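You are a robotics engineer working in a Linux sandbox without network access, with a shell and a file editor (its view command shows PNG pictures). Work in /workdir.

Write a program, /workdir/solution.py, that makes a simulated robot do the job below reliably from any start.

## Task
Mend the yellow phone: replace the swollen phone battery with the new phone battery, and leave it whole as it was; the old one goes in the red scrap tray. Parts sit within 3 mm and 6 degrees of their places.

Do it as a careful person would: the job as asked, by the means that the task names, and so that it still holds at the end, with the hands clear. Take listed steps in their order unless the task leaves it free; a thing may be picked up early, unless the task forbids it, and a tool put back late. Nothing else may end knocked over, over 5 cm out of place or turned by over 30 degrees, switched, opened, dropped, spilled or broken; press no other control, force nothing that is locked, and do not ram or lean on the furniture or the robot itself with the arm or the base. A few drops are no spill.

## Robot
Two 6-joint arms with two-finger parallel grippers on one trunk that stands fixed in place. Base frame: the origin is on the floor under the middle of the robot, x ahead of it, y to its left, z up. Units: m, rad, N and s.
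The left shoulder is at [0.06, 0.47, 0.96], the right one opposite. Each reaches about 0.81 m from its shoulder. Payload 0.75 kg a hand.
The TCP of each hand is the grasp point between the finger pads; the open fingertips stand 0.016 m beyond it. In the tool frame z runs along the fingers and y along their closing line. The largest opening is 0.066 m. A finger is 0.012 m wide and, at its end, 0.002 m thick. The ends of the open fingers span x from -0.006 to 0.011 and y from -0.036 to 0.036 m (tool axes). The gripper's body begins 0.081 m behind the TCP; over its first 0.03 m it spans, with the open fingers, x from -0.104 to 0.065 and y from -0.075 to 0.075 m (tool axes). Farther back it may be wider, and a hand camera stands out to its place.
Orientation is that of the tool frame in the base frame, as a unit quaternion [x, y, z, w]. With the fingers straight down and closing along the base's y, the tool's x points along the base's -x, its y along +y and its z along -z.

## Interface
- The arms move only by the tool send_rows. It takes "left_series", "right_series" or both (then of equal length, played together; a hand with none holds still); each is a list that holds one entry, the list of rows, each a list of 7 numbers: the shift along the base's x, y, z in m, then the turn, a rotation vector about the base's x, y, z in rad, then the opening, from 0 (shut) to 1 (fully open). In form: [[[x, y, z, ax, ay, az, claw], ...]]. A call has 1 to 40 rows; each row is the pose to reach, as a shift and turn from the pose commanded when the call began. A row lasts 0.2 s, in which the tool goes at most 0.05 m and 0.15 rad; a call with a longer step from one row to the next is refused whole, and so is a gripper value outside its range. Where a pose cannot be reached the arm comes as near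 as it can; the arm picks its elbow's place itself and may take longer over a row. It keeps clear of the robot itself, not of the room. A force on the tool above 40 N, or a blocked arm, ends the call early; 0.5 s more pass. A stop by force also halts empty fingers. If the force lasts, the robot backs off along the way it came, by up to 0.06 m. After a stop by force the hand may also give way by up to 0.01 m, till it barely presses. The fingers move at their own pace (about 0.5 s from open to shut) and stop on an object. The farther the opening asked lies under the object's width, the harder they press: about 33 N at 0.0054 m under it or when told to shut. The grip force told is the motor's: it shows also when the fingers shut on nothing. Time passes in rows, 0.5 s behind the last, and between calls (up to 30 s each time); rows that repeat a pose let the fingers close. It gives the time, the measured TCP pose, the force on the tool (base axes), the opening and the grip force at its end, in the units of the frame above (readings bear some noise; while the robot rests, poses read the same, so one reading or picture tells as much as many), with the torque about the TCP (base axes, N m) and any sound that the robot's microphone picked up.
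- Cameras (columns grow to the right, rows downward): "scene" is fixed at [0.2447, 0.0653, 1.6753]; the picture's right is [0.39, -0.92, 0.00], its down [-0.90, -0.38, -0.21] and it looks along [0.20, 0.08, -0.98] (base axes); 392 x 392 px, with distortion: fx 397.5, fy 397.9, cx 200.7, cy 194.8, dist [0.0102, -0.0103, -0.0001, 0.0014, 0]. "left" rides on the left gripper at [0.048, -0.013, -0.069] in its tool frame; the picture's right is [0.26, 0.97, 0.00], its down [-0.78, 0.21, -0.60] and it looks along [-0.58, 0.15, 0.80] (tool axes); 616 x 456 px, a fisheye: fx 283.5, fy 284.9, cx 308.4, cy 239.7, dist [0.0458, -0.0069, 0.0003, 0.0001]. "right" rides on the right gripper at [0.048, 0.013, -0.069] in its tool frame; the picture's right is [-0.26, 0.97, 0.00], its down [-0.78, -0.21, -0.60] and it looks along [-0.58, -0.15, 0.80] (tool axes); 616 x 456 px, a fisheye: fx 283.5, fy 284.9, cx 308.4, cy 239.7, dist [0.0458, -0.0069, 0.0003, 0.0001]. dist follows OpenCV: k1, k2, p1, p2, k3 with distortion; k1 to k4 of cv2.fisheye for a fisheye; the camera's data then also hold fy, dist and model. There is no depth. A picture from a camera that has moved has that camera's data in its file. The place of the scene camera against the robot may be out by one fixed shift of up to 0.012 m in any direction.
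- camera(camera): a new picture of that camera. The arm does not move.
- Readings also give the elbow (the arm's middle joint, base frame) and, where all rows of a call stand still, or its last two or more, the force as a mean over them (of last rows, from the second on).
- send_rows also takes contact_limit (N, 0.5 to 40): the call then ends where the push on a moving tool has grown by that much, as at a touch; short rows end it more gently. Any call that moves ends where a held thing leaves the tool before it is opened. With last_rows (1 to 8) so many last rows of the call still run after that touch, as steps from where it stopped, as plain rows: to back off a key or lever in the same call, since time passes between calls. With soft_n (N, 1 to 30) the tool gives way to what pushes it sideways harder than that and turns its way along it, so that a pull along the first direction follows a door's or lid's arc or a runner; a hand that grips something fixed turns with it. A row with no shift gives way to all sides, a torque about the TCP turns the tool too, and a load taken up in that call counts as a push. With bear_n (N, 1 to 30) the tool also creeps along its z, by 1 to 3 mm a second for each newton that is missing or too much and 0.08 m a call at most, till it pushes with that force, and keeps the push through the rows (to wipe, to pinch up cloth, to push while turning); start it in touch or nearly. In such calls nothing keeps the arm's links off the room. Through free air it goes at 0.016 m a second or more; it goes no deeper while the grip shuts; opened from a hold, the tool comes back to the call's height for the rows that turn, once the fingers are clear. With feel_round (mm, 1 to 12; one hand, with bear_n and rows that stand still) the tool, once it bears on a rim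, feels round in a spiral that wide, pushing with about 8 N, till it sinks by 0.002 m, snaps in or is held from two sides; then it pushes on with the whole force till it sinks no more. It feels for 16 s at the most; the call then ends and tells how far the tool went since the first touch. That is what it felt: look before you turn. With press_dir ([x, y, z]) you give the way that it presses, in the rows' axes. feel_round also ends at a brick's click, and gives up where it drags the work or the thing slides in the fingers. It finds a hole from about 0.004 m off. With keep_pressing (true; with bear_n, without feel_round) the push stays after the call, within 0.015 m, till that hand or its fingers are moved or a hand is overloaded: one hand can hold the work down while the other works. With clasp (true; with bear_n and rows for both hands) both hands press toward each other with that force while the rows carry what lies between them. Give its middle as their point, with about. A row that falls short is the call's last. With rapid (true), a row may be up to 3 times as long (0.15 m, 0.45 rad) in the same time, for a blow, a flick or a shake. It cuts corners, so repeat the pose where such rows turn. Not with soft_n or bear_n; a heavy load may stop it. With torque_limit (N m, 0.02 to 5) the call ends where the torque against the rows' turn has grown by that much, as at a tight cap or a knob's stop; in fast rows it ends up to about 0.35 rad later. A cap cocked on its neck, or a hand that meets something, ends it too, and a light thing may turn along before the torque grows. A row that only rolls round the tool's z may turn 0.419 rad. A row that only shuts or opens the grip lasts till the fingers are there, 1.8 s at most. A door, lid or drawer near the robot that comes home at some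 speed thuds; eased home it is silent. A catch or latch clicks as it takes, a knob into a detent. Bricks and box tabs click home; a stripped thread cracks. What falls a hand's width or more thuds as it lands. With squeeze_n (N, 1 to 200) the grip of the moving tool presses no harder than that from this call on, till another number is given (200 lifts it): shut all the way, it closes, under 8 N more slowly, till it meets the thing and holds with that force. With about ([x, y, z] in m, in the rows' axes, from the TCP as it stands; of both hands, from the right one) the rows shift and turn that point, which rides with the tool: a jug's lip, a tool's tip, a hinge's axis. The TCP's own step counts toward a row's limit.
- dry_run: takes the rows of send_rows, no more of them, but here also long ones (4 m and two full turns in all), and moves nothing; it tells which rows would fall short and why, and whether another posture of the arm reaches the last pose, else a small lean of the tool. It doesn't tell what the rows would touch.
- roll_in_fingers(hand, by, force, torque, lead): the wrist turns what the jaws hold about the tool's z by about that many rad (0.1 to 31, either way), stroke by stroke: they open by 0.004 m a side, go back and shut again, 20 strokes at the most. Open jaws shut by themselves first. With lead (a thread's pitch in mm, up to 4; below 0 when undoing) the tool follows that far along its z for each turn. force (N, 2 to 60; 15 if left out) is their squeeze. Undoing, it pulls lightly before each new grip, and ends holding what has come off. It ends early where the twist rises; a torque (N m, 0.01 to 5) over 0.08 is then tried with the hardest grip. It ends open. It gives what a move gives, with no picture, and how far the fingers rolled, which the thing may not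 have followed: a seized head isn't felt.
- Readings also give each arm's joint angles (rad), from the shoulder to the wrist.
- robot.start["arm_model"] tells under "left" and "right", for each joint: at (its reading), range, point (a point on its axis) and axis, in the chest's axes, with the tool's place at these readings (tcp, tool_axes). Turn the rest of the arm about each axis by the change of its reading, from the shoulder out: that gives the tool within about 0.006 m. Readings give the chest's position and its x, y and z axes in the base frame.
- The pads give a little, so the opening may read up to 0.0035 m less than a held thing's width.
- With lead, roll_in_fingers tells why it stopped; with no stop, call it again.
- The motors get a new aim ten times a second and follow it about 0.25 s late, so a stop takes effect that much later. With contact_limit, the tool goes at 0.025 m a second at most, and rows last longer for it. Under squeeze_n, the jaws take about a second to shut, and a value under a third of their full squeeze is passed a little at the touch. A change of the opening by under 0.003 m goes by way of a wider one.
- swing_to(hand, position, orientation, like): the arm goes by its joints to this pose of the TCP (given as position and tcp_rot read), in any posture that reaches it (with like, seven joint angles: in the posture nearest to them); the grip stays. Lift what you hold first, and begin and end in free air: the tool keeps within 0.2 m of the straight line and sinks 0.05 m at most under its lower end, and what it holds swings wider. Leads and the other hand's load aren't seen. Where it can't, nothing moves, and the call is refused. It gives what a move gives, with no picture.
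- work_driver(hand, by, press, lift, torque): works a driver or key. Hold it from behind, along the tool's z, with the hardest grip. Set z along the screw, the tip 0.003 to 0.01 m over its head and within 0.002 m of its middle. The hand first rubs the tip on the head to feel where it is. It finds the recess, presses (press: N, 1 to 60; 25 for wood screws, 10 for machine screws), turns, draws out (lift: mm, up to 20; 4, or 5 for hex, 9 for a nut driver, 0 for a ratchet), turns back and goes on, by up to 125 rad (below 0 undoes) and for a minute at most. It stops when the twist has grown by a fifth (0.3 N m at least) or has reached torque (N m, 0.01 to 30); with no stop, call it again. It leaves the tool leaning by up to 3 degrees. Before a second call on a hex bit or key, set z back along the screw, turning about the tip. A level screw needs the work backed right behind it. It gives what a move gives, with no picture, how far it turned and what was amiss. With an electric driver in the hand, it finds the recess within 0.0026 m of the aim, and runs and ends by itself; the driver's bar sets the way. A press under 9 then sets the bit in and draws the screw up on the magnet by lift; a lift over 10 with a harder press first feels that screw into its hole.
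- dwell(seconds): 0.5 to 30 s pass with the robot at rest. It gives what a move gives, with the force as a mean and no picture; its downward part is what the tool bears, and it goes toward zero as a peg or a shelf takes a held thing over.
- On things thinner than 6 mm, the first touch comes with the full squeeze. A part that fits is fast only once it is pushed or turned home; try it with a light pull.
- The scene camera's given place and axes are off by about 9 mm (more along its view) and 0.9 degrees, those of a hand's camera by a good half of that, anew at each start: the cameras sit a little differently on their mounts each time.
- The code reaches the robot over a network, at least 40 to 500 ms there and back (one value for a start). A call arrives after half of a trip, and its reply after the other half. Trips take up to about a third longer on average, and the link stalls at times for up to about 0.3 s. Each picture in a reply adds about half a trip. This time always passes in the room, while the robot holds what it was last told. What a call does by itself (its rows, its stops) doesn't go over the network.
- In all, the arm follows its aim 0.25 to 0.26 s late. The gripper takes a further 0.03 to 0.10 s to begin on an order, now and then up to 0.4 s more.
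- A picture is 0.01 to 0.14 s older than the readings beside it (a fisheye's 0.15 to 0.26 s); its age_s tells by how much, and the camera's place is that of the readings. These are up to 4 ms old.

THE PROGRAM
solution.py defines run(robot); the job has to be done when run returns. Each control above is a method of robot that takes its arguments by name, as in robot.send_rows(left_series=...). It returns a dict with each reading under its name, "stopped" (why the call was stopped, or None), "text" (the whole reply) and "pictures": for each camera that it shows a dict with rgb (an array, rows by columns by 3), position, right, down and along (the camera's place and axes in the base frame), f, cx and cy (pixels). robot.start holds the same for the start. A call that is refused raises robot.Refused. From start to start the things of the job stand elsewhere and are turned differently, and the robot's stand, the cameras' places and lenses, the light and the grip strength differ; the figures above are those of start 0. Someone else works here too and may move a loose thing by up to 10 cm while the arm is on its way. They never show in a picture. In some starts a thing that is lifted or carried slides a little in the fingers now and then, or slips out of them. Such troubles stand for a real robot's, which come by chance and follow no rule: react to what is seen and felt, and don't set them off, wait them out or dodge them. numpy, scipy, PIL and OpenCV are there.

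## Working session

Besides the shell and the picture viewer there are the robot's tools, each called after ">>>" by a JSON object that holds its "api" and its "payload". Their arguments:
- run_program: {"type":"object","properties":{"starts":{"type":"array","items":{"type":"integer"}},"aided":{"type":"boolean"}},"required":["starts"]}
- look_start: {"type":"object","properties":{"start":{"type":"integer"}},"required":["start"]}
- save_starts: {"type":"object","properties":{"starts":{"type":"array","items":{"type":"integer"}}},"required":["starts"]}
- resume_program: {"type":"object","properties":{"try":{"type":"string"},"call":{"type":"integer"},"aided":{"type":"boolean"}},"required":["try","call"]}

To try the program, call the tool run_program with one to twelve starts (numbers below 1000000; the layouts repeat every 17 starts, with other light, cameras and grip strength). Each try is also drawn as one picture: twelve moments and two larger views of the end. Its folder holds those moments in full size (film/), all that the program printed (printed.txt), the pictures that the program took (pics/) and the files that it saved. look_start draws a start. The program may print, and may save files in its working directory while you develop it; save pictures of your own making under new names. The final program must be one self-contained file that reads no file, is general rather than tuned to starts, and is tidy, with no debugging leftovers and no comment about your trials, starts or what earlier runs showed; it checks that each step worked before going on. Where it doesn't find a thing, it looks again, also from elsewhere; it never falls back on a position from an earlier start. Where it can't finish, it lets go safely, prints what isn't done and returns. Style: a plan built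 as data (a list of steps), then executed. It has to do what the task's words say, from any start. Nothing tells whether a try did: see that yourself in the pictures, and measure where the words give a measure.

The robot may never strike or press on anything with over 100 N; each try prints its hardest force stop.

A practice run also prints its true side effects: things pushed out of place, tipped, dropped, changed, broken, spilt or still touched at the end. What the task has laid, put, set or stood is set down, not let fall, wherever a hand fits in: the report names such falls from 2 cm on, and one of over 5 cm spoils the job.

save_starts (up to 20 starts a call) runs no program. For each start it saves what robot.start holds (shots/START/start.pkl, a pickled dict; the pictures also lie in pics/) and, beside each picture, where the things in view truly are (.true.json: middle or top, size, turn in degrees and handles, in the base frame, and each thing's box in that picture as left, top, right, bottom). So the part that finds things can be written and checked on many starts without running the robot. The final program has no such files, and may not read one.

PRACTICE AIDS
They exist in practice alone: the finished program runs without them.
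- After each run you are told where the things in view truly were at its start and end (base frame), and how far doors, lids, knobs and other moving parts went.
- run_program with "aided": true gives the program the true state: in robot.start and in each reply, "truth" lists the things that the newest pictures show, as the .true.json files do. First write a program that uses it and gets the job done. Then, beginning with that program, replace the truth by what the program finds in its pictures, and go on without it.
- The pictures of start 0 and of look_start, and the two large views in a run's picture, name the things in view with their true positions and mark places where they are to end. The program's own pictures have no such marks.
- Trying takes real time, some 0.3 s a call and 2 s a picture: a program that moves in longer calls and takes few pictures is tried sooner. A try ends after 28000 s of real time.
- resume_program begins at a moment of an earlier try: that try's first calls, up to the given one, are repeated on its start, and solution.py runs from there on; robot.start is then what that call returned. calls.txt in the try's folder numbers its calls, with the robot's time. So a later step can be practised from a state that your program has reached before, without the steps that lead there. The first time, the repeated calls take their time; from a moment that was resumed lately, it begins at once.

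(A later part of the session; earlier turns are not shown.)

```bash
cd /workdir; cat src/d_arm.py src/e_job.py
```

```text
# ---------------------------------------------------------------- arm

TIPS = pose(z=16, pitch=180)    # the hand's frame in the tool frame
FULL_OPENING = 66.0
WRIST_BEHIND_TIPS = 216.0
EASY_REACH = 588.0              # from shoulder to wrist
JOINTS = [0, 1, 3, 4, 5, 6]     # the readings that belong to real joints
TRIM_JOINTS = [1, 3, 4, 5]      # the shoulder's lift and the wrist, which has little friction
FRICTION = np.array([4.5, 14, 8, 2, 2.5, 4.5]) / 1000      # how far a joint's aim leads before it moves
SAG = np.array([0, 0, -21, 4, 10, -2]) / 1000
STIFFNESS = np.array([200, 200, 200, 80, 80, 30]) * 1000.0  # N mm per rad


class Arm:
    """Steers a soft arm by its readings and makes up for the friction in its joints."""

    def __init__(self, robot, side):
        self.robot, self.side = robot, side
        model = robot.start["arm_model"][side]
        chest = np.array(robot.start["chest position"])
        self.rest_angles = np.array(model["at"])[JOINTS]
        self.pivots = (np.array(model["point"])[JOINTS] + chest) * 1000
        self.axes = np.array(model["axis"])[JOINTS]
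        self.axes /= norm(self.axes, axis=1, keepdims=True)
        tool_axes = Rotation.from_matrix(np.array(model["tool_axes"]).T).as_matrix()
        self.rest_pose = frame((np.array(model["tcp"]) + chest) * 1000, tool_axes) @ TIPS
        self.shoulder = self.pivots[1]
        self.tilt = np.eye(4)       # how the true hand is turned against the one that is read
        self.slack = np.zeros(6)    # how far each aim leads its joint, within the friction
        self.strain = np.zeros(6)   # and beyond it, in touch with something
        self.sounds = ""
        self.note(robot.start)
        self.opening = min(self.gap, FULL_OPENING)

    def note(self, reply):
        side = self.side
        axes = Rotation.from_quat(reply[side + "_tcp_rot"]).as_matrix()
        self.read = frame(np.array(reply[side + "_position"]) * 1000, axes) @ TIPS
        self.gap = reply[side + "_finger_gap"] * 1000
        self.force = np.array(reply[side + "_ft_force"])
        self.angles = self.solve(self.read, np.array(reply[side + "_joint angles"])[JOINTS])
        self.stopped = reply.get("stopped")
        self.sounds += "".join(row for row in reply.get("text", "").splitlines() if row.startswith("heard"))

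    @property
    def hand(self):
        return self.read @ self.tilt

    def forward(self, angles):
        """The hand's pose and Jacobian."""
        chain, axes, pivots = np.eye(4), [], []
        for axis, pivot, change in zip(self.axes, self.pivots, angles - self.rest_angles):
            axes.append(chain[:3, :3] @ axis)
            pivots.append(apply(chain, pivot))
            turn = Rotation.from_rotvec(axis * change).as_matrix()
            chain = chain @ frame(pivot - turn @ pivot, turn)
        hand = chain @ self.rest_pose
        return hand, np.c_[np.cross(axes, hand[:3, 3] - pivots), axes].T

    def solve(self, goal, angles):
        for _ in range(15):
            hand, jacobian = self.forward(angles)
            step = np.linalg.solve(jacobian, difference(goal, hand))
            angles = angles + step / max(1, norm(step) / 0.4)
            if norm(step) < 1e-5:
                break
        return angles

    def reaches(self, goal):
        return norm(apply(goal, UP * WRIST_BEHIND_TIPS) - self.shoulder) < EASY_REACH

    def level(self, normal):
        """Learns the hand's tilt from the normal at which something level was seen."""
        turn = Rotation.from_rotvec(np.cross(normal, UP)).as_matrix()
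        self.tilt = frame((0, 0, 0), self.read[:3, :3].T @ turn @ self.hand[:3, :3])

    def drive(self, jump, change, stride, holds=1):
        """Shifts the joints' aims at once by jump, then by change along a straight line that eases out."""
        before = self.angles
        aim = before + self.slack + self.strain + SAG
        start, first, last = (self.forward(aim + shift)[0] @ inv(TIPS) for shift in (0, jump, jump + change))
        first, last = difference(first, start), difference(last, start)
        span = last - first
        count = int(np.clip(np.ceil(1.5 * max(norm(span[:3]) / stride, norm(span[3:]) / 0.09)), 1, 36))
        shares = [1 - (1 - i / count) ** 1.5 for i in range(0 if jump.any() else 1, count + 1)] + [1] * holds
        rows = [[*(step[:3] / 1000), *step[3:], self.opening / FULL_OPENING]
                for step in (first + share * span for share in shares)]
        self.note(self.robot.send_rows(**{self.side + "_series": [np.array(rows).tolist()]}))
        moved = self.angles - before
        lead = self.slack + self.strain + jump + change - moved
        lead = np.where(abs(moved) > 0.06, 0.7 * FRICTION * np.sign(moved), lead) * (not self.stopped)
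        self.slack = np.clip(lead, -FRICTION, FRICTION)
        self.strain = lead - self.slack

    def steer(self, goal, stride=15.0, trim=False):
        """One move towards a pose of the hand; trim leaves the stiff base and elbow joints alone."""
        goal = goal @ inv(self.tilt)
        if trim:
            weights = np.array([1, 1, 1, 8, 8, 60])
            jacobian = self.forward(self.angles)[1][:, TRIM_JOINTS] * weights[:, None]
            change = np.zeros(6)
            change[TRIM_JOINTS] = np.linalg.lstsq(jacobian, difference(goal, self.read) * weights, rcond=None)[0]
        else:
            change = self.solve(goal, self.angles) - self.angles
        way = np.sign(change) * (abs(change) > 0.1 * FRICTION)
        jump = way * np.maximum(0.75 * FRICTION - way * self.slack, 0)
        self.drive(jump, change * abs(way), stride)

    def off(self, goal):
        """How far the hand is from a pose: sideways, above it, and in degrees."""
        rest = difference(goal, self.hand)
        return norm(rest[:2]), -rest[2], np.degrees(norm(rest[3:]))

    def settle(self, goal):
        """Brings the hand roughly to a pose in free air, with all joints."""
        for _ in range(5):
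            aside, above, turned = self.off(goal)
            if aside < 2.5 and -2.5 < above < 5 and turned < 1:
                return
            self.steer(goal, stride=6)

    def lower(self, goal, guided, press_on=0.0):
        """Comes straight down to a pose, or press_on beyond it, and tells whether it touched something.

        Before the last guided mm it waits till it is well in line.
        """
        self.strain = np.zeros(6)
        free_force, waits = None, 0
        for _ in range(40):
            aside, above, _ = self.off(goal)
            if above + press_on < 0.7:
                return False
            step = np.clip(0.6 * (above + press_on), 1.0, 4.0)
            if guided < above < guided + step + 1 and aside > 0.7 and waits < 4:
                step, waits = 0.0, waits + 1
            self.steer(raised(goal, above - step), stride=2.5, trim=True)
            sank = above - self.off(goal)[1]
            if self.stopped or self.force[2] > (6 if free_force is None else free_force + 3):
                return True
            if sank > 1:
                free_force = self.force[2] if free_force is None else min(free_force, self.force[2]) + 0.3
        return True

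    def press(self, force):
        """Pushes straight down till the arm bears this force."""
        for _ in range(8):
            missing = min(force - self.force[2], 7)
            if missing < 1.5 or self.stopped:
                return
            torques = self.forward(self.angles)[1].T @ np.r_[-missing * UP, 0, 0, 0]
            self.drive(np.zeros(6), torques / STIFFNESS, stride=5)

    def ease(self):
        """Takes the push off what the hand touches."""
        self.drive(np.zeros(6), -self.strain, stride=12)
        self.strain = np.zeros(6)

    def rise(self, by):
        """Goes straight up, pulling harder step by step where something holds fast."""
        goal = raised(self.hand, by)
        start = self.hand[2, 3]
        for _ in range(8):
            if self.hand[2, 3] > start + 3 or self.stopped or self.force[2] < -32:
                break
            self.steer(raised(self.hand, 6), stride=4)
        if self.hand[2, 3] <= start + 3:
            raise Setback("the hand does not come free")
        if self.off(goal)[1] < -4:
            self.steer(goal, stride=10)

    def open_to(self, opening):
        self.opening = min(opening, FULL_OPENING)
        self.drive(np.zeros(6), np.zeros(6), stride=1, holds=3)


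# ---------------------------------------------------------------- the job

CAMERA = frame((-43.6, -12.7, 83.9), Rotation.align_vectors(
    [(0.5773, 0.1528, -0.8021), (-0.2558, 0.9667, 0)], [(0, 0, 1), (1, 0, 0)])[0].as_matrix())
DECK = 20.0         # height of the phone's deck above the table
CARRY = 43.0        # height of a carried part's underside above the table
TRAVEL = 60.0       # height of the empty fingertips above the table
RIGHT_HAND_ASIDE = pose(300, -200, 985)
FINGER_VIEWS = [pose(404, 192, 987, yaw=-60, pitch=-35), pose(400, 260, 1000, yaw=-85, pitch=-50),
                pose(420, 300, 1000, pitch=-30)]
LOOKOUTS = [pose(460, 160, 900), pose(380, 40, 890, yaw=-20), pose(400, 300, 900), pose(500, 60, 890, yaw=-40),
            pose(540, 300, 900), pose(420, 430, 900), pose(340, 170, 890, yaw=-45)]
PARKING = {COVER: (0, 150), COIL: (-100, 100), CONNECTOR: (10, 78)}


class Job:
    def __init__(self, robot):
        self.robot, self.arm = robot, Arm(robot, "left")
        self.mount = CAMERA
        self.places = {}    # where each thing was last seen
        self.tilts = {}     # and the hand's tilt there
        self.fitted = [OLD_BATTERY, CONNECTOR, COIL, COVER]
        self.held, self.in_hand = None, None

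    # -- looking

    def view(self):
        hand = self.arm.hand
        picture = self.robot.camera(camera="left")["pictures"]["left"]
        return View(picture, hand @ self.mount, [(hand, finger) for finger in finger_solids(self.arm.gap)])

    def load(self):
        return [(self.arm.hand @ self.in_hand, self.held.solid)] if self.held else []

    def remember(self, thing, place, view):
        """Notes where a thing is; one that lies flat also tells how the hand is tilted."""
        if not thing.lolls and slant(place) < 7:
            seen = inv(view.camera) @ place
            self.arm.level(place[:3, 2])
            camera = self.arm.hand @ self.mount
            view.solids = [(camera @ inv(view.camera) @ at, planes) for at, planes in view.solids]
            view.camera, place = camera, camera @ seen
        self.places[thing], self.tilts[thing] = place, self.arm.tilt

    def see_phone(self, view, sure=False):
        """Measures the phone's pose, with the help of the uppermost parts in it."""
        guess = self.places[PHONE]
        showing = [COVER] if COVER in self.fitted else [part for part in self.fitted if part in (COIL, CONNECTOR)]
        edges = [PHONE.edges]
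        for part in showing:
            edges.append(part.edges.copy())
            edges[-1]["at"] += part.home[:3, 3]
        edges = np.concatenate(edges)
        solids = self.load() + [(guess, solid) for solid in PHONE_SOLIDS]
        solids += [(guess @ part.home, part.solid) for part in self.fitted]
        if sure:
            match = view.refine(edges, guess, (1, 1, 1, 0.5, 0.5, 0.5), solids, reaches=(4, 2, 2))
        else:
            match = view.refine(edges, guess, (4, 4, 4, 3, 3, 3), solids, reaches=(12, 8, 4, 2, 2))
        if match.agree < 0.6:
            starts = view.scan(edges, guess, 20, (-4, -2, 0, 2, 4))
            match = max([match] + [view.refine(edges, start, (4, 4, 4, 3, 3, 3), solids) for start in starts],
                        key=lambda match: match.agree)
        if match.agree < 0.6:
            raise Setback("the phone is not seen clearly")
        self.remember(PHONE, match.place, view)

    def see_in_phone(self, part, view):
        """How a part lies against its place in the phone, or None if it is not seen there."""
        home = self.places[PHONE] @ part.home
        match = view.refine(part.edges, home, (3, 3, 3, 3, 3, 5), reaches=(8, 5, 3, 2))
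        match = match if match.good else view.search(part, home, 15, 15)
        if match is None:
            return None
        self.places[part], self.tilts[part] = match.place, self.arm.tilt
        return inv(home) @ match.place

    def see_held(self, view):
        """Measures anew how the part sits between the fingers."""
        part, guess = self.held, self.arm.hand @ self.in_hand
        match = view.refine(part.edges, guess, (3, 1.5, 2, 1.5, 3, 1.5), reaches=(8, 5, 3, 2))
        match = match if match.good else view.search(part, guess, 20, 10)
        if match is None:
            raise Setback(f"the {part.name} is not seen in the hand")
        self.in_hand = inv(self.arm.hand) @ match.place

    def see_loose(self, thing, guesses, radius, turn):
        """Takes a picture and looks for a thing round each of the guesses."""
        view = self.view()
        for guess in guesses:
            match = view.search(thing, guess, radius, turn, self.load())
            if match and TABLE - 10 < match.place[2, 3] < TABLE + 65:
                self.remember(thing, match.place, view)
                return True
        return False

    def find(self, thing):
        """Looks for a loose thing from one lookout after the other."""
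        turn = 180 if thing in (COVER, CONNECTOR) else 90
        for lookout in LOOKOUTS:
            lookout = self.leaned(lookout)
            self.travel(lookout)
            guesses = [pose(*lookout[:2, 3], TABLE + thing.height + rest, pitch=thing.lolls) for rest in (0, 17, 30)]
            if self.see_loose(thing, guesses, 190, turn):
                return
        raise Setback(f"the {thing.name} is not found")

    # -- moving

    def leaned(self, goal, most=40):
        """The pose, leaned forward as far as the arm needs to reach it."""
        for lean in range(0, most + 1, 2):
            if self.arm.reaches(goal @ pose(pitch=-lean)):
                return goal @ pose(pitch=-lean)
        raise Setback("out of reach")

    def travel(self, goal):
        """Goes up, across and down to a pose; a part is carried just clear of everything."""
        arm = self.arm
        stride = 15 if self.held else 25
        floor = TABLE + (CARRY + self.held.height - self.in_hand[2, 3] if self.held else TRAVEL)
        if arm.off(goal)[0] > 12:
            if arm.hand[2, 3] < floor - 5:
                arm.steer(raised(arm.hand, floor - arm.hand[2, 3]), stride)
            arm.steer(raised(goal, max(floor - goal[2, 3], 0)), stride)
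            self.check_hold()
        if arm.off(goal)[1] > 12:
            arm.steer(raised(goal, 5), stride=10)
        arm.settle(goal)
        self.check_hold()

    def check_hold(self):
        if self.held and self.arm.gap < self.held.width - 5:
            part, self.held = self.held, None
            raise Setback(f"the {part.name} slipped out of the fingers")

    def holding(self, place):
        """The hand's pose that puts the held part at a place."""
        return place @ inv(self.in_hand)

    def grasp_pose(self, part, lean=0.0):
        place = self.places[PHONE] @ part.home if part in self.fitted else self.places[part]
        x, depth = part.grip
        return self.leaned(place @ pose(x, 0, -depth, pitch=-lean), most=30)

    def look_again(self, part):
        if part in self.fitted:
            view = self.view()
            self.see_phone(view)
            return self.see_in_phone(part, view) is not None
        return self.see_loose(part, [self.places[part]], 110, 40)

    def take(self, part, lean=0.0):
        arm, depth = self.arm, part.grip[1]
        if part not in self.places and part not in self.fitted:
            self.find(part)
        arm.tilt = self.tilts[PHONE if part in self.fitted else part]
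        for clearance in (30, 12, 12, 12):
            hover = raised(self.grasp_pose(part, lean), depth + clearance)
            self.travel(hover)
            if abs(arm.opening - min(part.width + 10, FULL_OPENING)) > 0.5:
                arm.open_to(part.width + 10)
            if not self.look_again(part):
                self.places.pop(part, None)
                raise Setback(f"the {part.name} is no longer where it was")
            grasp = self.grasp_pose(part, lean)
            aside, above, turned = arm.off(grasp)
            if above < depth + 20 and aside < 3.5 and turned < 1.5:
                break
        else:
            raise Setback(f"the hand does not get over the {part.name}")
        arm.lower(grasp, guided=depth + 1)
        if arm.off(grasp)[1] > 2:
            arm.rise(20)
            raise Setback(f"the fingers do not get round the {part.name}")
        place = self.places[PHONE] @ part.home if part in self.fitted else self.places[part]
        self.in_hand = inv(arm.hand) @ place
        self.in_hand[1, 3] = 0
        arm.open_to(0)
        if abs(arm.gap - (part.width - 1)) > 3:
            arm.open_to(part.width + 10)
            arm.rise(25)
            raise Setback(f"the fingers missed the {part.name}")
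        self.held = part
        arm.rise(TABLE + CARRY + part.height - place[2, 3])
        if part in self.fitted:
            self.fitted.remove(part)
        self.check_hold()
        self.see_held(self.view())

    def let_go(self, room=9):
        arm, part = self.arm, self.held
        self.places[part], self.tilts[part] = arm.hand @ self.in_hand, arm.tilt
        arm.ease()
        arm.open_to(part.width + room)
        self.held = None
        arm.rise(part.grip[1] + 25)

    def set_down(self, place, room=9):
        """Lowers the held part at a place till it touches, and lets go."""
        goal = self.holding(place)
        self.travel(raised(goal, 16))
        if not self.arm.lower(goal, guided=-20, press_on=12):
            raise Setback(f"nothing is felt under the {self.held.name}")
        self.let_go(room)

    # -- the steps of the plan

    def clear_right_hand(self):
        right = Arm(self.robot, "right")
        right.steer(RIGHT_HAND_ASIDE, stride=25)
        if right.off(RIGHT_HAND_ASIDE)[0] > 40:
            raise Setback("the right hand is still in the way")

    def calibrate_camera(self):
        """Learns how the camera sits on the hand from the fingers' outline against a bright ground."""
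        shifts = np.stack(np.meshgrid(*[np.arange(-15, 15.1, 1.5)] * 3), axis=-1).reshape(-1, 1, 3)
        self.arm.open_to(50)
        for goal in FINGER_VIEWS:
            self.arm.steer(goal, stride=25)
            view = self.view()
            view.camera, view.solids = CAMERA, []
            edges = finger_edges(self.arm.gap)
            outer, inner = (view.sample("light", view.project(edges["at"] + shifts + way * edges["fall"]))
                            for way in (-0.8, 0.8))
            guess = pose(*shifts[np.tanh((outer - inner) / 30).sum(axis=1).argmax(), 0])
            match = view.refine(edges, guess, (4, 4, 4, 0.5, 0.5, 0.5))
            if match.agree > 0.8:
                self.mount = inv(match.place) @ CAMERA
                return
        raise Setback("the fingers are not seen clearly")

    def find_phone(self):
        self.find(COVER)
        self.places[PHONE], self.tilts[PHONE] = self.places[COVER] @ inv(COVER.home), self.arm.tilt

    def park(self, part):
        self.take(part)
        spot = levelled(self.places[PHONE]) @ pose(*PARKING[part], part.height - DECK)
        self.set_down(spot)
        self.places[part] = self.places[part] @ pose(pitch=part.lolls)
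        if not self.see_loose(part, [self.places[part]], 40, 30):
            raise Setback(f"the {part.name} is not seen where it was set down")

    def place_in_tray(self):
        """Where the old battery's top is to be: at the tray's near end, turned towards the shoulder."""
        tray = levelled(self.places[TRAY])
        x, y, _ = tray[:3, 3] - self.arm.shoulder
        turn = np.clip(np.degrees(np.arctan2(y, x)) - heading(tray), -22, 22)
        return tray @ pose(-8, 0, 4 - TRAY.height + OLD_BATTERY.height, yaw=turn)

    def scrap(self, part):
        self.find(TRAY)
        self.take(part, lean=min(slant(self.leaned(raised(self.place_in_tray(), 30))), 24))
        for _ in range(3):
            above = self.leaned(self.holding(raised(self.place_in_tray(), CARRY)), most=24)
            self.travel(above)
            if not self.see_loose(TRAY, [self.places[TRAY]], 110, 40):
                raise Setback("the tray is no longer where it was")
            if self.arm.off(self.holding(self.place_in_tray()))[0] < 8:
                break
        goal = self.leaned(self.holding(raised(self.place_in_tray(), 30)), most=24)
        self.set_down(raised(goal @ self.in_hand, -30), room=6)
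        if not self.see_loose(part, [levelled(self.places[part])], 30, 30):
            raise Setback(f"the {part.name} is not seen in the tray")

    def fit(self, part):
        arm = self.arm
        self.take(part)
        arm.tilt = self.tilts[PHONE]
        for clearance in (14, 8, 8, 8):
            self.travel(self.holding(raised(self.places[PHONE] @ part.home, part.guided + clearance)))
            view = self.view()
            self.see_held(view)
            self.see_phone(view, sure=part is COVER)
            goal = self.holding(self.places[PHONE] @ part.home)
            aside, _, turned = arm.off(goal)
            if aside < 3 and turned < 1.2:
                break
        arm.sounds = ""
        arm.lower(goal, guided=part.guided, press_on=3)
        arm.press(part.push)
        self.let_go()
        self.fitted.append(part)
        view = self.view()
        self.see_phone(view)
        self.see_in_phone(part, view)

    def withdraw(self):
        self.arm.steer(raised(self.arm.hand, 120))


PLAN = [
    ("move the right hand aside", Job.clear_right_hand),
    ("calibrate the hand's camera", Job.calibrate_camera),
    ("find the phone", Job.find_phone),
    ("take off the back cover", Job.park, COVER),
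    ("take out the charging coil plate", Job.park, COIL),
    ("unplug the battery connector", Job.park, CONNECTOR),
    ("put the swollen battery in the scrap tray", Job.scrap, OLD_BATTERY),
    ("fit the new battery", Job.fit, NEW_BATTERY),
    ("plug in the battery connector", Job.fit, CONNECTOR),
    ("fit the charging coil plate", Job.fit, COIL),
    ("snap on the back cover", Job.fit, COVER),
    ("take the hand away", Job.withdraw),
]


def run(robot):
    job = Job(robot)
    for title, action, *things in PLAN:
        action(job, *things)
```

```bash
cd /workdir; cat dev/build.sh dev/dbg.py dev/v.py dev/t1.py
```

```text
#!/bin/bash
# build.sh final | build.sh [run step [stop]]
cd /workdir; cat src/*.py > solution.py
[ "$1" = final ] && exit
if [ -n "$1" ] && [ "$1" != - ]; then echo "_RESUME=('$1',$2); _STOP=${3:-0}" >> solution.py; grep "== step $2 " runs/$1/log.txt | head -1; else echo "_RESUME=None; _STOP=${3:-0}" >> solution.py; fi
cat dev/dbg.py >> solution.py
python -c "import ast;ast.parse(open('solution.py').read())"


# ======== development instrumentation ========
import pickle, os, json, traceback
_LOG=open('log.txt','w')
def log(*a): print(*a,file=_LOG,flush=True)
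def _e(T): return '%s %s'%(T[:3,3].round(1),Rotation.from_matrix(T[:3,:3]).as_euler('ZYX',degrees=True).round(1))
class _Spy:
    def __init__(s,r): s.r=r; s.start=r.start; s.Refused=r.Refused; s.n=_RESUME_CALL; s.t=0; s.truth=None; s.k=0
    def __getattr__(s,name):
        def call(**kw):
            rep=getattr(s.r,name)(**kw); s.n+=1; s.t=rep.get('t',s.t)
            if name=='camera': s.truth=rep.get('truth'); s.pic=rep['pictures'][kw['camera']]
            else:
                ex=[l for l in rep['text'].split('\n') if not l.startswith(('left','right','chest','t:'))]
                if ex or rep.get('stopped'): log('      !!',s.n,rep.get('stopped'),ex)
            return rep
        return call
_goal=[None]
def _wrap(cls,name,after=None,before=None):
    if not hasattr(cls,name): return
    f=getattr(cls,name)
    def g(self,*a,**k):
        if before: before(self,*a,**k)
        r=f(self,*a,**k)
        if after: after(self,r,*a,**k)
        return r
    setattr(cls,name,g)
def _st(s,r,goal,stride=15,trim=False):
    d=difference(s.hand,goal); log('      %s%d'%('t' if trim else 'S',s.robot.n),d[:3].round(1),np.degrees(d[3:]).round(1),'F',s.force,'z%.1f'%s.hand[2,3],'g%.1f'%s.gap)
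_wrap(Arm,'steer',_st)
_wrap(Arm,'lower',lambda s,r,goal,*a,**k:log('    lower',r,difference(s.hand,goal)[:3].round(1),np.degrees(difference(s.hand,goal)[3:]).round(1),s.force))
_wrap(Arm,'press',lambda s,r,f:log('    press',f,s.force,s.hand[:3,3].round(1),(s.strain*1000).round(0)),lambda s,f:log('    press from',s.hand[:3,3].round(1)))
_wrap(Arm,'ease',lambda s,r:log('    ease',s.force,s.hand[:3,3].round(1)))
_wrap(Arm,'open_to',lambda s,r,w:log('    open',w,s.gap,s.force,s.hand[:3,3].round(1)))
_wrap(Arm,'rise',lambda s,r,w:log('    rose',s.hand[:3,3].round(1)))
def _view(s,v):
    r=s.robot; v.n=r.n
    pickle.dump(dict(pic={k:x for k,x in r.pic.items() if k!='rgb'},camera=v.camera,solids=v.solids,truth=r.truth,load=s.load(),places={k.name:p for k,p in s.places.items()},held=s.held and s.held.name,in_hand=s.in_hand,hand=s.arm.hand,fitted=[p.name for p in s.fitted]),open('view_%03d.pkl'%r.n,'wb'))
_wrap(Job,'view',_view)
_FITS=[]
def _ref(s,m,edges,guess,*a,**k):
    _FITS.append(m)
    d=pickle.load(open('view_%03d.pkl'%s.n,'rb')); d.setdefault('fits',[]).append((edges,inv(s.camera)@m.place,m.shown,m.agree)); pickle.dump(d,open('view_%03d.pkl'%s.n,'wb'))
_wrap(View,'refine',_ref)
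def _q():
    t=' '.join('%.2f/%.2f'%(m.shown,m.agree) for m in _FITS[-6:]); _FITS.clear(); return t
def _tr(s,th):
    key={'swollen battery':'swollen','new battery':'new phone'}.get(th.name,th.name)
    return [(t['centre'],t['yaw']+90,t['tilt']) for t in s.robot.truth or [] if key in t['name'] and 'centre' in t and 'yaw' in t][:1]
_wrap(Job,'see_phone',lambda s,r,v,**k:log('    phone@%d'%v.n,_e(s.places[PHONE]),_q(),'tilt',np.degrees(Rotation.from_matrix(s.arm.tilt[:3,:3]).as_rotvec()).round(1)))
_wrap(Job,'see_in_phone',lambda s,r,p,v:log('    inphone',p.name,None if r is None else _e(r),_q(),_tr(s,p)))
_wrap(Job,'see_held',lambda s,r,v:log('    held@%d'%v.n,_e(s.in_hand),_q()))
_wrap(Job,'see_loose',lambda s,r,th,*a,**k:log('    loose@%d'%s.robot.n,th.name,r and _e(s.places[th]),_q(),_tr(s,th)))
_wrap(Job,'calibrate_camera',lambda s,r:log('    mount',_e(inv(CAMERA)@s.mount),_q()))
_si=Setback.__init__
def _sinit(s,*a): log('  ## SETBACK',*a,_q()); _si(s,*a)
Setback.__init__=_sinit
_THINGS={t.name:t for t in (PHONE,COVER,COIL,CONNECTOR,OLD_BATTERY,NEW_BATTERY,TRAY)}
def _enc(x):
    if isinstance(x,Thing): return ('THING',x.name)
    if isinstance(x,dict): return {_enc(k):_enc(v) for k,v in x.items()}
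    if isinstance(x,(list,set)): return type(x)(_enc(v) for v in x)
    return x
def _dec(x):
    if isinstance(x,tuple) and len(x)==2 and isinstance(x[0],str) and x[0]=='THING': return _THINGS[x[1]]
    if isinstance(x,dict): return {_dec(k):_dec(v) for k,v in x.items()}
    if isinstance(x,(list,set)): return type(x)(_dec(v) for v in x)
    return x
def _step(i,title,action):
    def g(job,*a):
        log('== step %d %s (call %d, t=%.0f)'%(i,title,job.robot.n,job.robot.t))
        if not os.path.exists('state_%d.pkl'%i):
            pickle.dump((job.robot.n,_enc({k:v for k,v in job.__dict__.items() if k not in('robot','arm')}),{k:getattr(job.arm,k) for k in('tilt','slack','strain','opening')}),open('state_%d.pkl'%i,'wb'))
        return getattr(Job,action.__name__)(job,*a)
    return g
PLAN[:]=[(t,_step(i,t,a),*r) for i,(t,a,*r) in enumerate(PLAN)]
_RESUME_CALL=0
if _RESUME:
    _RESUME_CALL,_js,_as=pickle.load(open('/workdir/runs/%s/state_%d.pkl'%_RESUME,'rb')); PLAN[:]=PLAN[_RESUME[1]:]
    def _ji(s,r,robot): s.__dict__.update(_dec(_js)); s.arm.__dict__.update(_as)
    _wrap(Job,'__init__',_ji)
if _STOP: PLAN[:]=PLAN[:_STOP-(_RESUME[1] if _RESUME else 0)]
_run=run
def run(robot):
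    np.set_printoptions(suppress=True,linewidth=200)
    spy=_Spy(robot)
    try: _run(spy)
    except Setback: traceback.print_exc(limit=-2,file=_LOG)
    log('== end (call %d, t=%.0f)'%(spy.n,spy.t))
import sys,re; sys.path.insert(0,'/workdir/dev')
from t1 import *
def load_view(run,n):
    d=pickle.load(open('/workdir/runs/%s/view_%03d.pkl'%(run,n),'rb'))
    num=lambda f:int(re.findall(r'\d+',f.split('/')[-1])[0]); ns=sorted(map(num,glob.glob('/workdir/runs/%s/view_*.pkl'%run)))
    f=sorted(glob.glob('/workdir/runs/%s/pics/*_left.png'%run),key=num)[ns.index(n)-len(ns)]
    v=View(dict(d['pic'],rgb=cv2.imread(f)[...,::-1]),d['camera'],d['solids']); v.d=d; v.truth=d['truth']; return v
if __name__=='__main__':
    # v.py run cols scale n n n ...
    run,cols,sc=sys.argv[1],int(sys.argv[2]),float(sys.argv[3]); ims=[]
    for n in sys.argv[4:]:
        r=run
        if ':' in n: r,n=n.split(':')
        v=load_view(r,int(n)); best={}
        for e,T,sh,ag in v.d.get('fits',[]):
            if ag>best.get(len(e),(0,))[0]: best[len(e)]=(ag,e,v.camera@T)
        im=draw(v,[(e,T,[]) for ag,e,T in best.values()]); im=cv2.resize(im,None,fx=sc/2,fy=sc/2,interpolation=cv2.INTER_AREA)
        cv2.putText(im,'%s %s'%(r,n),(5,20),0,0.6,(255,255,255),2); ims.append(im)
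    while len(ims)%cols: ims.append(ims[0]*0)
    cv2.imwrite('/workdir/w/m.png',np.vstack([np.hstack(ims[i:i+cols]) for i in range(0,len(ims),cols)]))
import sys,pickle,glob,time
exec(''.join(open('/workdir/src/'+f).read() for f in ('a_geometry.py','b_models.py','c_vision.py')))
def mm(T): T=T.copy(); T[:3,3]*=1000; return T
def old_view(f):
    d=pickle.load(open(f,'rb')); H=mm(d['read']@d['D'])@pose(z=16,pitch=180); C=mm(d['read']@d['D']@inv(d['Tch']))
    v=View(d['pic'],C,[(H,s) for s in finger_solids(d['gap']*1000)]); v.truth=d['truth']; return v
NAMES={'back cover':'phone back cover','charging coil plate':'charging coil plate','battery connector':'battery connector','swollen battery':'swollen phone battery','new battery':'new phone battery','scrap tray':'red scrap tray'}
def true_pose(truth,th):
    for t in truth:
        if t['name']==NAMES[th.name] and 'centre' in t:
            c=np.array(t['centre'])*1000; return pose(*c,yaw=t['yaw']+90,pitch=-t['tilt'] if th.lolls else 0)@pose(z=th.height/2)
def show(T): return '%s %s'%(T[:3,3].round(1),Rotation.from_matrix(T[:3,:3]).as_euler('ZYX',degrees=True).round(1))
def draw(v,items,sc=2):
    im=cv2.resize(np.ascontiguousarray(v.rgb[...,::-1]).astype(np.uint8),None,fx=sc,fy=sc,interpolation=cv2.INTER_CUBIC)
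    for edges,T,sol in items:
        e=edges[v.distinct(edges,T)]; e=e[v.in_sight(apply(T,e['at']),sol)]
        if not len(e): continue
        px,n,f=v.trace(e,T,2); p=v.project(apply(T,e['at']))
        for a,b,k,ok in zip(p,px,n,f):
            cv2.circle(im,tuple(int(round(((x+0.5)*sc-0.5)*16)) for x in a),20,(255,0,255) if not ok else (255,255,255) if abs((a-b)@k)<1 else (255,255,0),-1,cv2.LINE_AA,4)
    return cv2.rotate(im,cv2.ROTATE_180)
if __name__=='__main__':
    for f in sorted(glob.glob('runs/016_start0/look_*.pkl'))[::3]+sorted(glob.glob('runs/009_start0/look_*in.pkl'))[:1]:
        v=old_view(f); out=[]
        for th in (COVER,COIL,CONNECTOR,OLD_BATTERY,NEW_BATTERY,TRAY):
            T=true_pose(v.truth,th)
            if T is None: continue
            t=time.time(); c=v.scan(th.edges,pose(20,-30)@T,100,np.arange(-20,21,4)); ms=[v.refine(th.edges,p,(4,4,5,3,3,5)) for p in c]
            out.append('%s:'%th.name[:9]+' '.join('%.0f/%.2f/%.2f'%(norm(m.place[:3,3]-T[:3,3]),m.shown,m.agree) for m in ms))
        print(f[21:-4],' | '.join(out),'%.2f'%(time.time()-t))
```

```bash
cd /workdir; ls shots; ls shots/0 shots/0/pics 2>/dev/null | head -20; ls runs/017_start1; grep -v '^      [St][0-9]' runs/017_start1/log.txt | cut -c1-220
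```

```text
0
1
10
11
12
13
14
15
16
2
3
4
5
6
7
8
9
shots/0:
pics
start.pkl

shots/0/pics:
000_left.json
000_left.png
000_left.true.json
000_right.json
000_right.png
000_right.true.json
000_scene.json
000_scene.png
000_scene.true.json
calls.txt
film
film.png
log.txt
pics
printed.txt
solution.py
state_0.pkl
state_1.pkl
state_2.pkl
state_3.pkl
state_4.pkl
state_5.pkl
state_6.pkl
state_7.pkl
view_004.pkl
view_009.pkl
view_015.pkl
view_017.pkl
view_020.pkl
view_031.pkl
view_044.pkl
view_048.pkl
view_051.pkl
view_064.pkl
view_077.pkl
view_082.pkl
view_085.pkl
view_094.pkl
view_107.pkl
view_110.pkl
view_114.pkl
view_118.pkl
view_132.pkl
view_135.pkl
view_149.pkl
view_153.pkl
view_157.pkl
== step 0 move the right hand aside (call 0, t=0)
== step 1 calibrate the hand's camera (call 1, t=2)
    open 50 50.0 [-0.8  1.  -0.7] [362.2 207.3 998.4]
    mount [1.7 0.3 3.2] [ 0.3 -0.3 -0.1] 1.00/1.00
== step 2 find the phone (call 4, t=9)
    loose@9 back cover [490.  140.6 792. ] [ 0.2  0.  -0. ] 0.92/0.72 0.93/0.72 0.97/0.37 [([0.495, 0.138, 0.787], 0.0, 0)]
== step 3 take off the back cover (call 9, t=19)
    open 68 66.10000000000001 [ 2.7 -2.4 -0.3] [489.5 139.8 822.5]
    phone@15 [490.3 139.  777.9] [0.3 0.  0. ] 0.61/0.63 tilt [-1.  -0.7 -0. ]
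    inphone back cover [8.  0.2 0.2] [-0.  -0.2 -1.4] 0.97/0.69 1.00/1.00 0.92/0.60 1.00/0.66 [([0.495, 0.138, 0.787], 0.0, 0)]
    phone@17 [490.1 140.2 778.5] [ 0.3 -0.  -0. ] 0.43/0.69 tilt [ 1.2 -0.5  0. ]
    inphone back cover [ 8.1 -0.1 -0.1] [ 0.  -0.   0.7] 0.95/0.71 1.00/1.00 0.91/0.60 0.99/0.66 [([0.495, 0.138, 0.787], 0.0, 0)]
    phone@20 [490.3 140.2 778.2] [ 0.2  0.  -0. ] 0.39/0.83 tilt [ 1.3 -0.7 -0. ]
    inphone back cover [ 8.1 -0.1  0.1] [ 0.  -0.3  1. ] 0.94/0.72 0.99/1.00 0.91/0.61 0.99/1.00 [([0.495, 0.138, 0.787], 0.0, 0)]
    lower False [-1.2  0.9 -0.3] [-0.6  0.8 -0.1] [-2.7  1.1 -0.4]
    open 0 56.9 [-3.2  1.2  0.6] [489.  139.3 783.7]
      !! 29 None ['heard: pop']
    rose [491.  138.7 810.5]
    held@31 [ 9.2 -0.1  9.9] [ 0.  -0.9  1.8] 0.89/0.70 0.92/1.00 0.85/0.58 0.92/0.95
    lower True [0.5 0.4 0.1] [ 0.1 -0.7 -0.2] [-2.7  1.5  8.9]
    ease [-0.7  0.8  1. ] [481.1 290.9 763.6]
    open 67 66.10000000000001 [-1.6  1.5  0. ] [480.9 289.9 763.6]
    rose [481.7 289.2 797.3]
    loose@44 back cover [490.7 291.3 773.1] [ 0. -0.  0.] 1.00/1.00 0.92/0.60 1.00/0.55 [([0.488, 0.29, 0.767], 0.0, 0)]
== step 4 take out the charging coil plate (call 44, t=69)
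    open 59 59.0 [-3.2  2.2  0.7] [479.6 139.9 818.4]
    phone@48 [498.  139.8 780.4] [ 0.3 -0.   0. ] 0.95/0.46 0.96/0.97 0.82/0.44 0.99/0.38 tilt [ 0.1 -0.6 -0. ]
    inphone charging coil plate [-0.2 -0.1  0.4] [ 0.   0.5 -0. ] 1.00/1.00 [([0.484, 0.138, 0.784], 0.0, 0)]
    phone@51 [497.9 139.9 780.1] [0.3 0.  0. ] 0.79/0.99 tilt [ 0.1 -0.7 -0. ]
    inphone charging coil plate [-0.  -0.   0.1] [-0.1  0.  -0.3] 1.00/1.00 [([0.484, 0.138, 0.784], 0.0, 0)]
    lower False [-0.5  0.7  0.5] [0.3 0.8 0.1] [-2.4 -0.4  1.9]
    open 0 48.099999999999994 [-1.6  0.   0.3] [486.1 140.5 783. ]
    rose [484.4 142.4 804.4]
    held@64 [ 0.7 -0.   6.2] [-0.1 -1.4 -0. ] 0.86/0.79
    lower True [ 0.3 -0.1 -0.4] [ 0.3 -0.1 -0.1] [-3.3  2.3 12.1]
    ease [-1.9  0.4  6.6] [397.2 239.2 762.5]
    open 58 58.1 [0.2 0.2 0.1] [396.9 238.8 762.7]
    rose [395.9 239.4 793.6]
    loose@77 charging coil plate [397.3 238.8 769.5] [ 0.4 -0.   0. ] 1.00/0.99 0.88/0.14 0.85/0.23 [([0.395, 0.237, 0.764], 0.0, 0)]
== step 5 unplug the battery connector (call 77, t=117)
    open 34 34.0 [ 1.6 -0.5  0.5] [526.5 138.2 820.6]
    phone@82 [498.8 139.5 780.1] [ 0.2  0.  -0. ] 0.64/0.99 tilt [ 0.2 -0.9 -0. ]
    inphone battery connector [-0.3 -0.1  0.6] [-0.3 -4.  -0.6] 1.00/1.00 [([0.517, 0.138, 0.787], 0.0, 0)]
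    phone@85 [498.9 139.6 780.3] [0.2 0.  0. ] 0.60/0.98 tilt [ 0.1 -1.  -0. ]
    inphone battery connector [ 0.1 -0.   0. ] [ 0.  -1.8 -0.1] 1.00/0.87 [([0.517, 0.138, 0.787], 0.0, 0)]
    lower False [ 1.1 -0.7  0.5] [-0.3  0.1 -0.1] [-3.2  0.3  1.2]
    open 0 22.9 [-3.5  1.6  1.6] [527.  139.2 787.2]
      !! 91 None ['heard: pop']
    rose [528.8 138.2 811. ]
    held@94 [-6.8 -0.1  5. ] [-0.4 -4.8 -0.1] 0.83/1.00
    lower True [ 0.7 -1.   1.3] [-0.   0.2 -0. ] [-4.2  0.5  6. ]
    ease [-0.1  0.3  5.8] [516.  216.8 764.1]
    open 33 32.800000000000004 [-0.7  1.2  0.2] [515.6 216.9 764.4]
    rose [514.7 218.2 792.1]
    loose@107 battery connector [507.1 216.9 767.1] [  0.3 -17.4  -0.8] 1.00/0.98 1.00/0.09 1.00/0.09 [([0.505, 0.216, 0.763], 0.0, 17)]
== step 6 put the swollen battery in the scrap tray (call 107, t=160)
    loose@110 scrap tray [547.7  11.  786.6] [ 0.2 -0.  -0. ] 0.60/0.94 0.64/0.68 0.79/0.41 [([0.545, 0.008, 0.774], 0.0, 0)]
    open 50 49.9 [-0.5  0.3 -0.1] [486.  139.9 814.1]
    phone@114 [498.5 141.2 780.8] [ 0.6 -0.   0. ] 0.71/0.92 tilt [-0.1 -0.6  0. ]
    inphone swollen battery [-0.6 -0.2  1.4] [-0.4 -1.2 -1.3] 1.00/0.88 [([0.484, 0.138, 0.783], 0.0, 0)]
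    phone@118 [498.8 141.4 780.8] [ 0.7 -0.  -0. ] 0.66/0.92 tilt [ 0.  -0.5  0. ]
    inphone swollen battery [-0.8 -0.3  1.4] [-0.2 -1.4 -0.7] 1.00/0.86 [([0.484, 0.138, 0.783], 0.0, 0)]
    lower False [-0.2  0.6  0.6] [0.5 0.1 0.2] [-2.3  1.2  2.4]
    open 0 38.9 [-1.5  0.2  1.7] [487.2 141.5 783.9]
    rose [486.5 141.9 807.5]
    held@132 [3.9 0.5 0.3] [ 0.3 22.6  0.3] 0.92/0.82
    loose@135 scrap tray [547.7   9.  788.4] [0.5 0.  0. ] 0.68/0.97 0.61/0.64 0.66/0.67 [([0.545, 0.008, 0.774], 0.0, 0)]
    lower True [ 1.  -2.1 -1.2] [ 0.2 -0.7  0.2] [-2.9  2.6  5.2]
    ease [-4.8  4.3  2.8] [537.7   7.5 768.5]
    open 46 45.900000000000006 [ 1.7 -1.4 -0.1] [538.2   7.2 767.8]
    rose [541.1   3.7 801.9]
    loose@149 swollen battery [542.3   8.7 769.7] [-23.4  -0.   -0. ] 1.00/0.88 1.00/0.24 1.00/0.21 [([0.535, 0.006, 0.767], -22.0, 0)]
== step 7 fit the new battery (call 149, t=220)
    loose@153 new battery [447.7 302.6 791.5] [87.7  0.  -0. ] 1.00/0.67 1.00/0.69 0.75/0.65 1.00/0.78 0.70/0.61 1.00/0.46 [([0.403, 0.015, 0.778], -26.0, 0)]
    open 50 49.9 [-1.9 -0.5  0.5] [448.7 303.4 820.2]
    loose@157 new battery False 1.00/0.57 1.00/0.34 0.57/0.38 [([0.403, 0.015, 0.778], -26.0, 0)]
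  ## SETBACK the new battery is no longer where it was 
Traceback (most recent call last):
  File "solution.py", line 802, in fit
    self.take(part)
    ~~~~~~~~~^^^^^^
  File "solution.py", line 698, in take
    raise Setback(f"the {part.name} is no longer where it was")
<run_path>.Setback: the new battery is no longer where it was
== end (call 157, t=236)
```

View /workdir/start0/pics/000_scene.png

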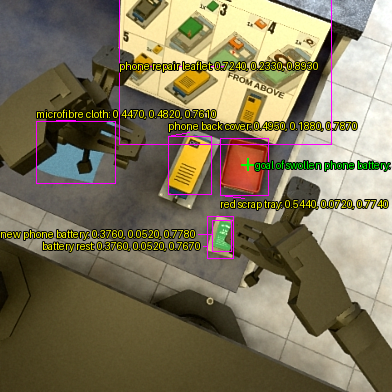

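```bash
cd /workdir; python dev/v.py 017_start1 2 1.3 9 15 110 135
```

```text
(no output)
```

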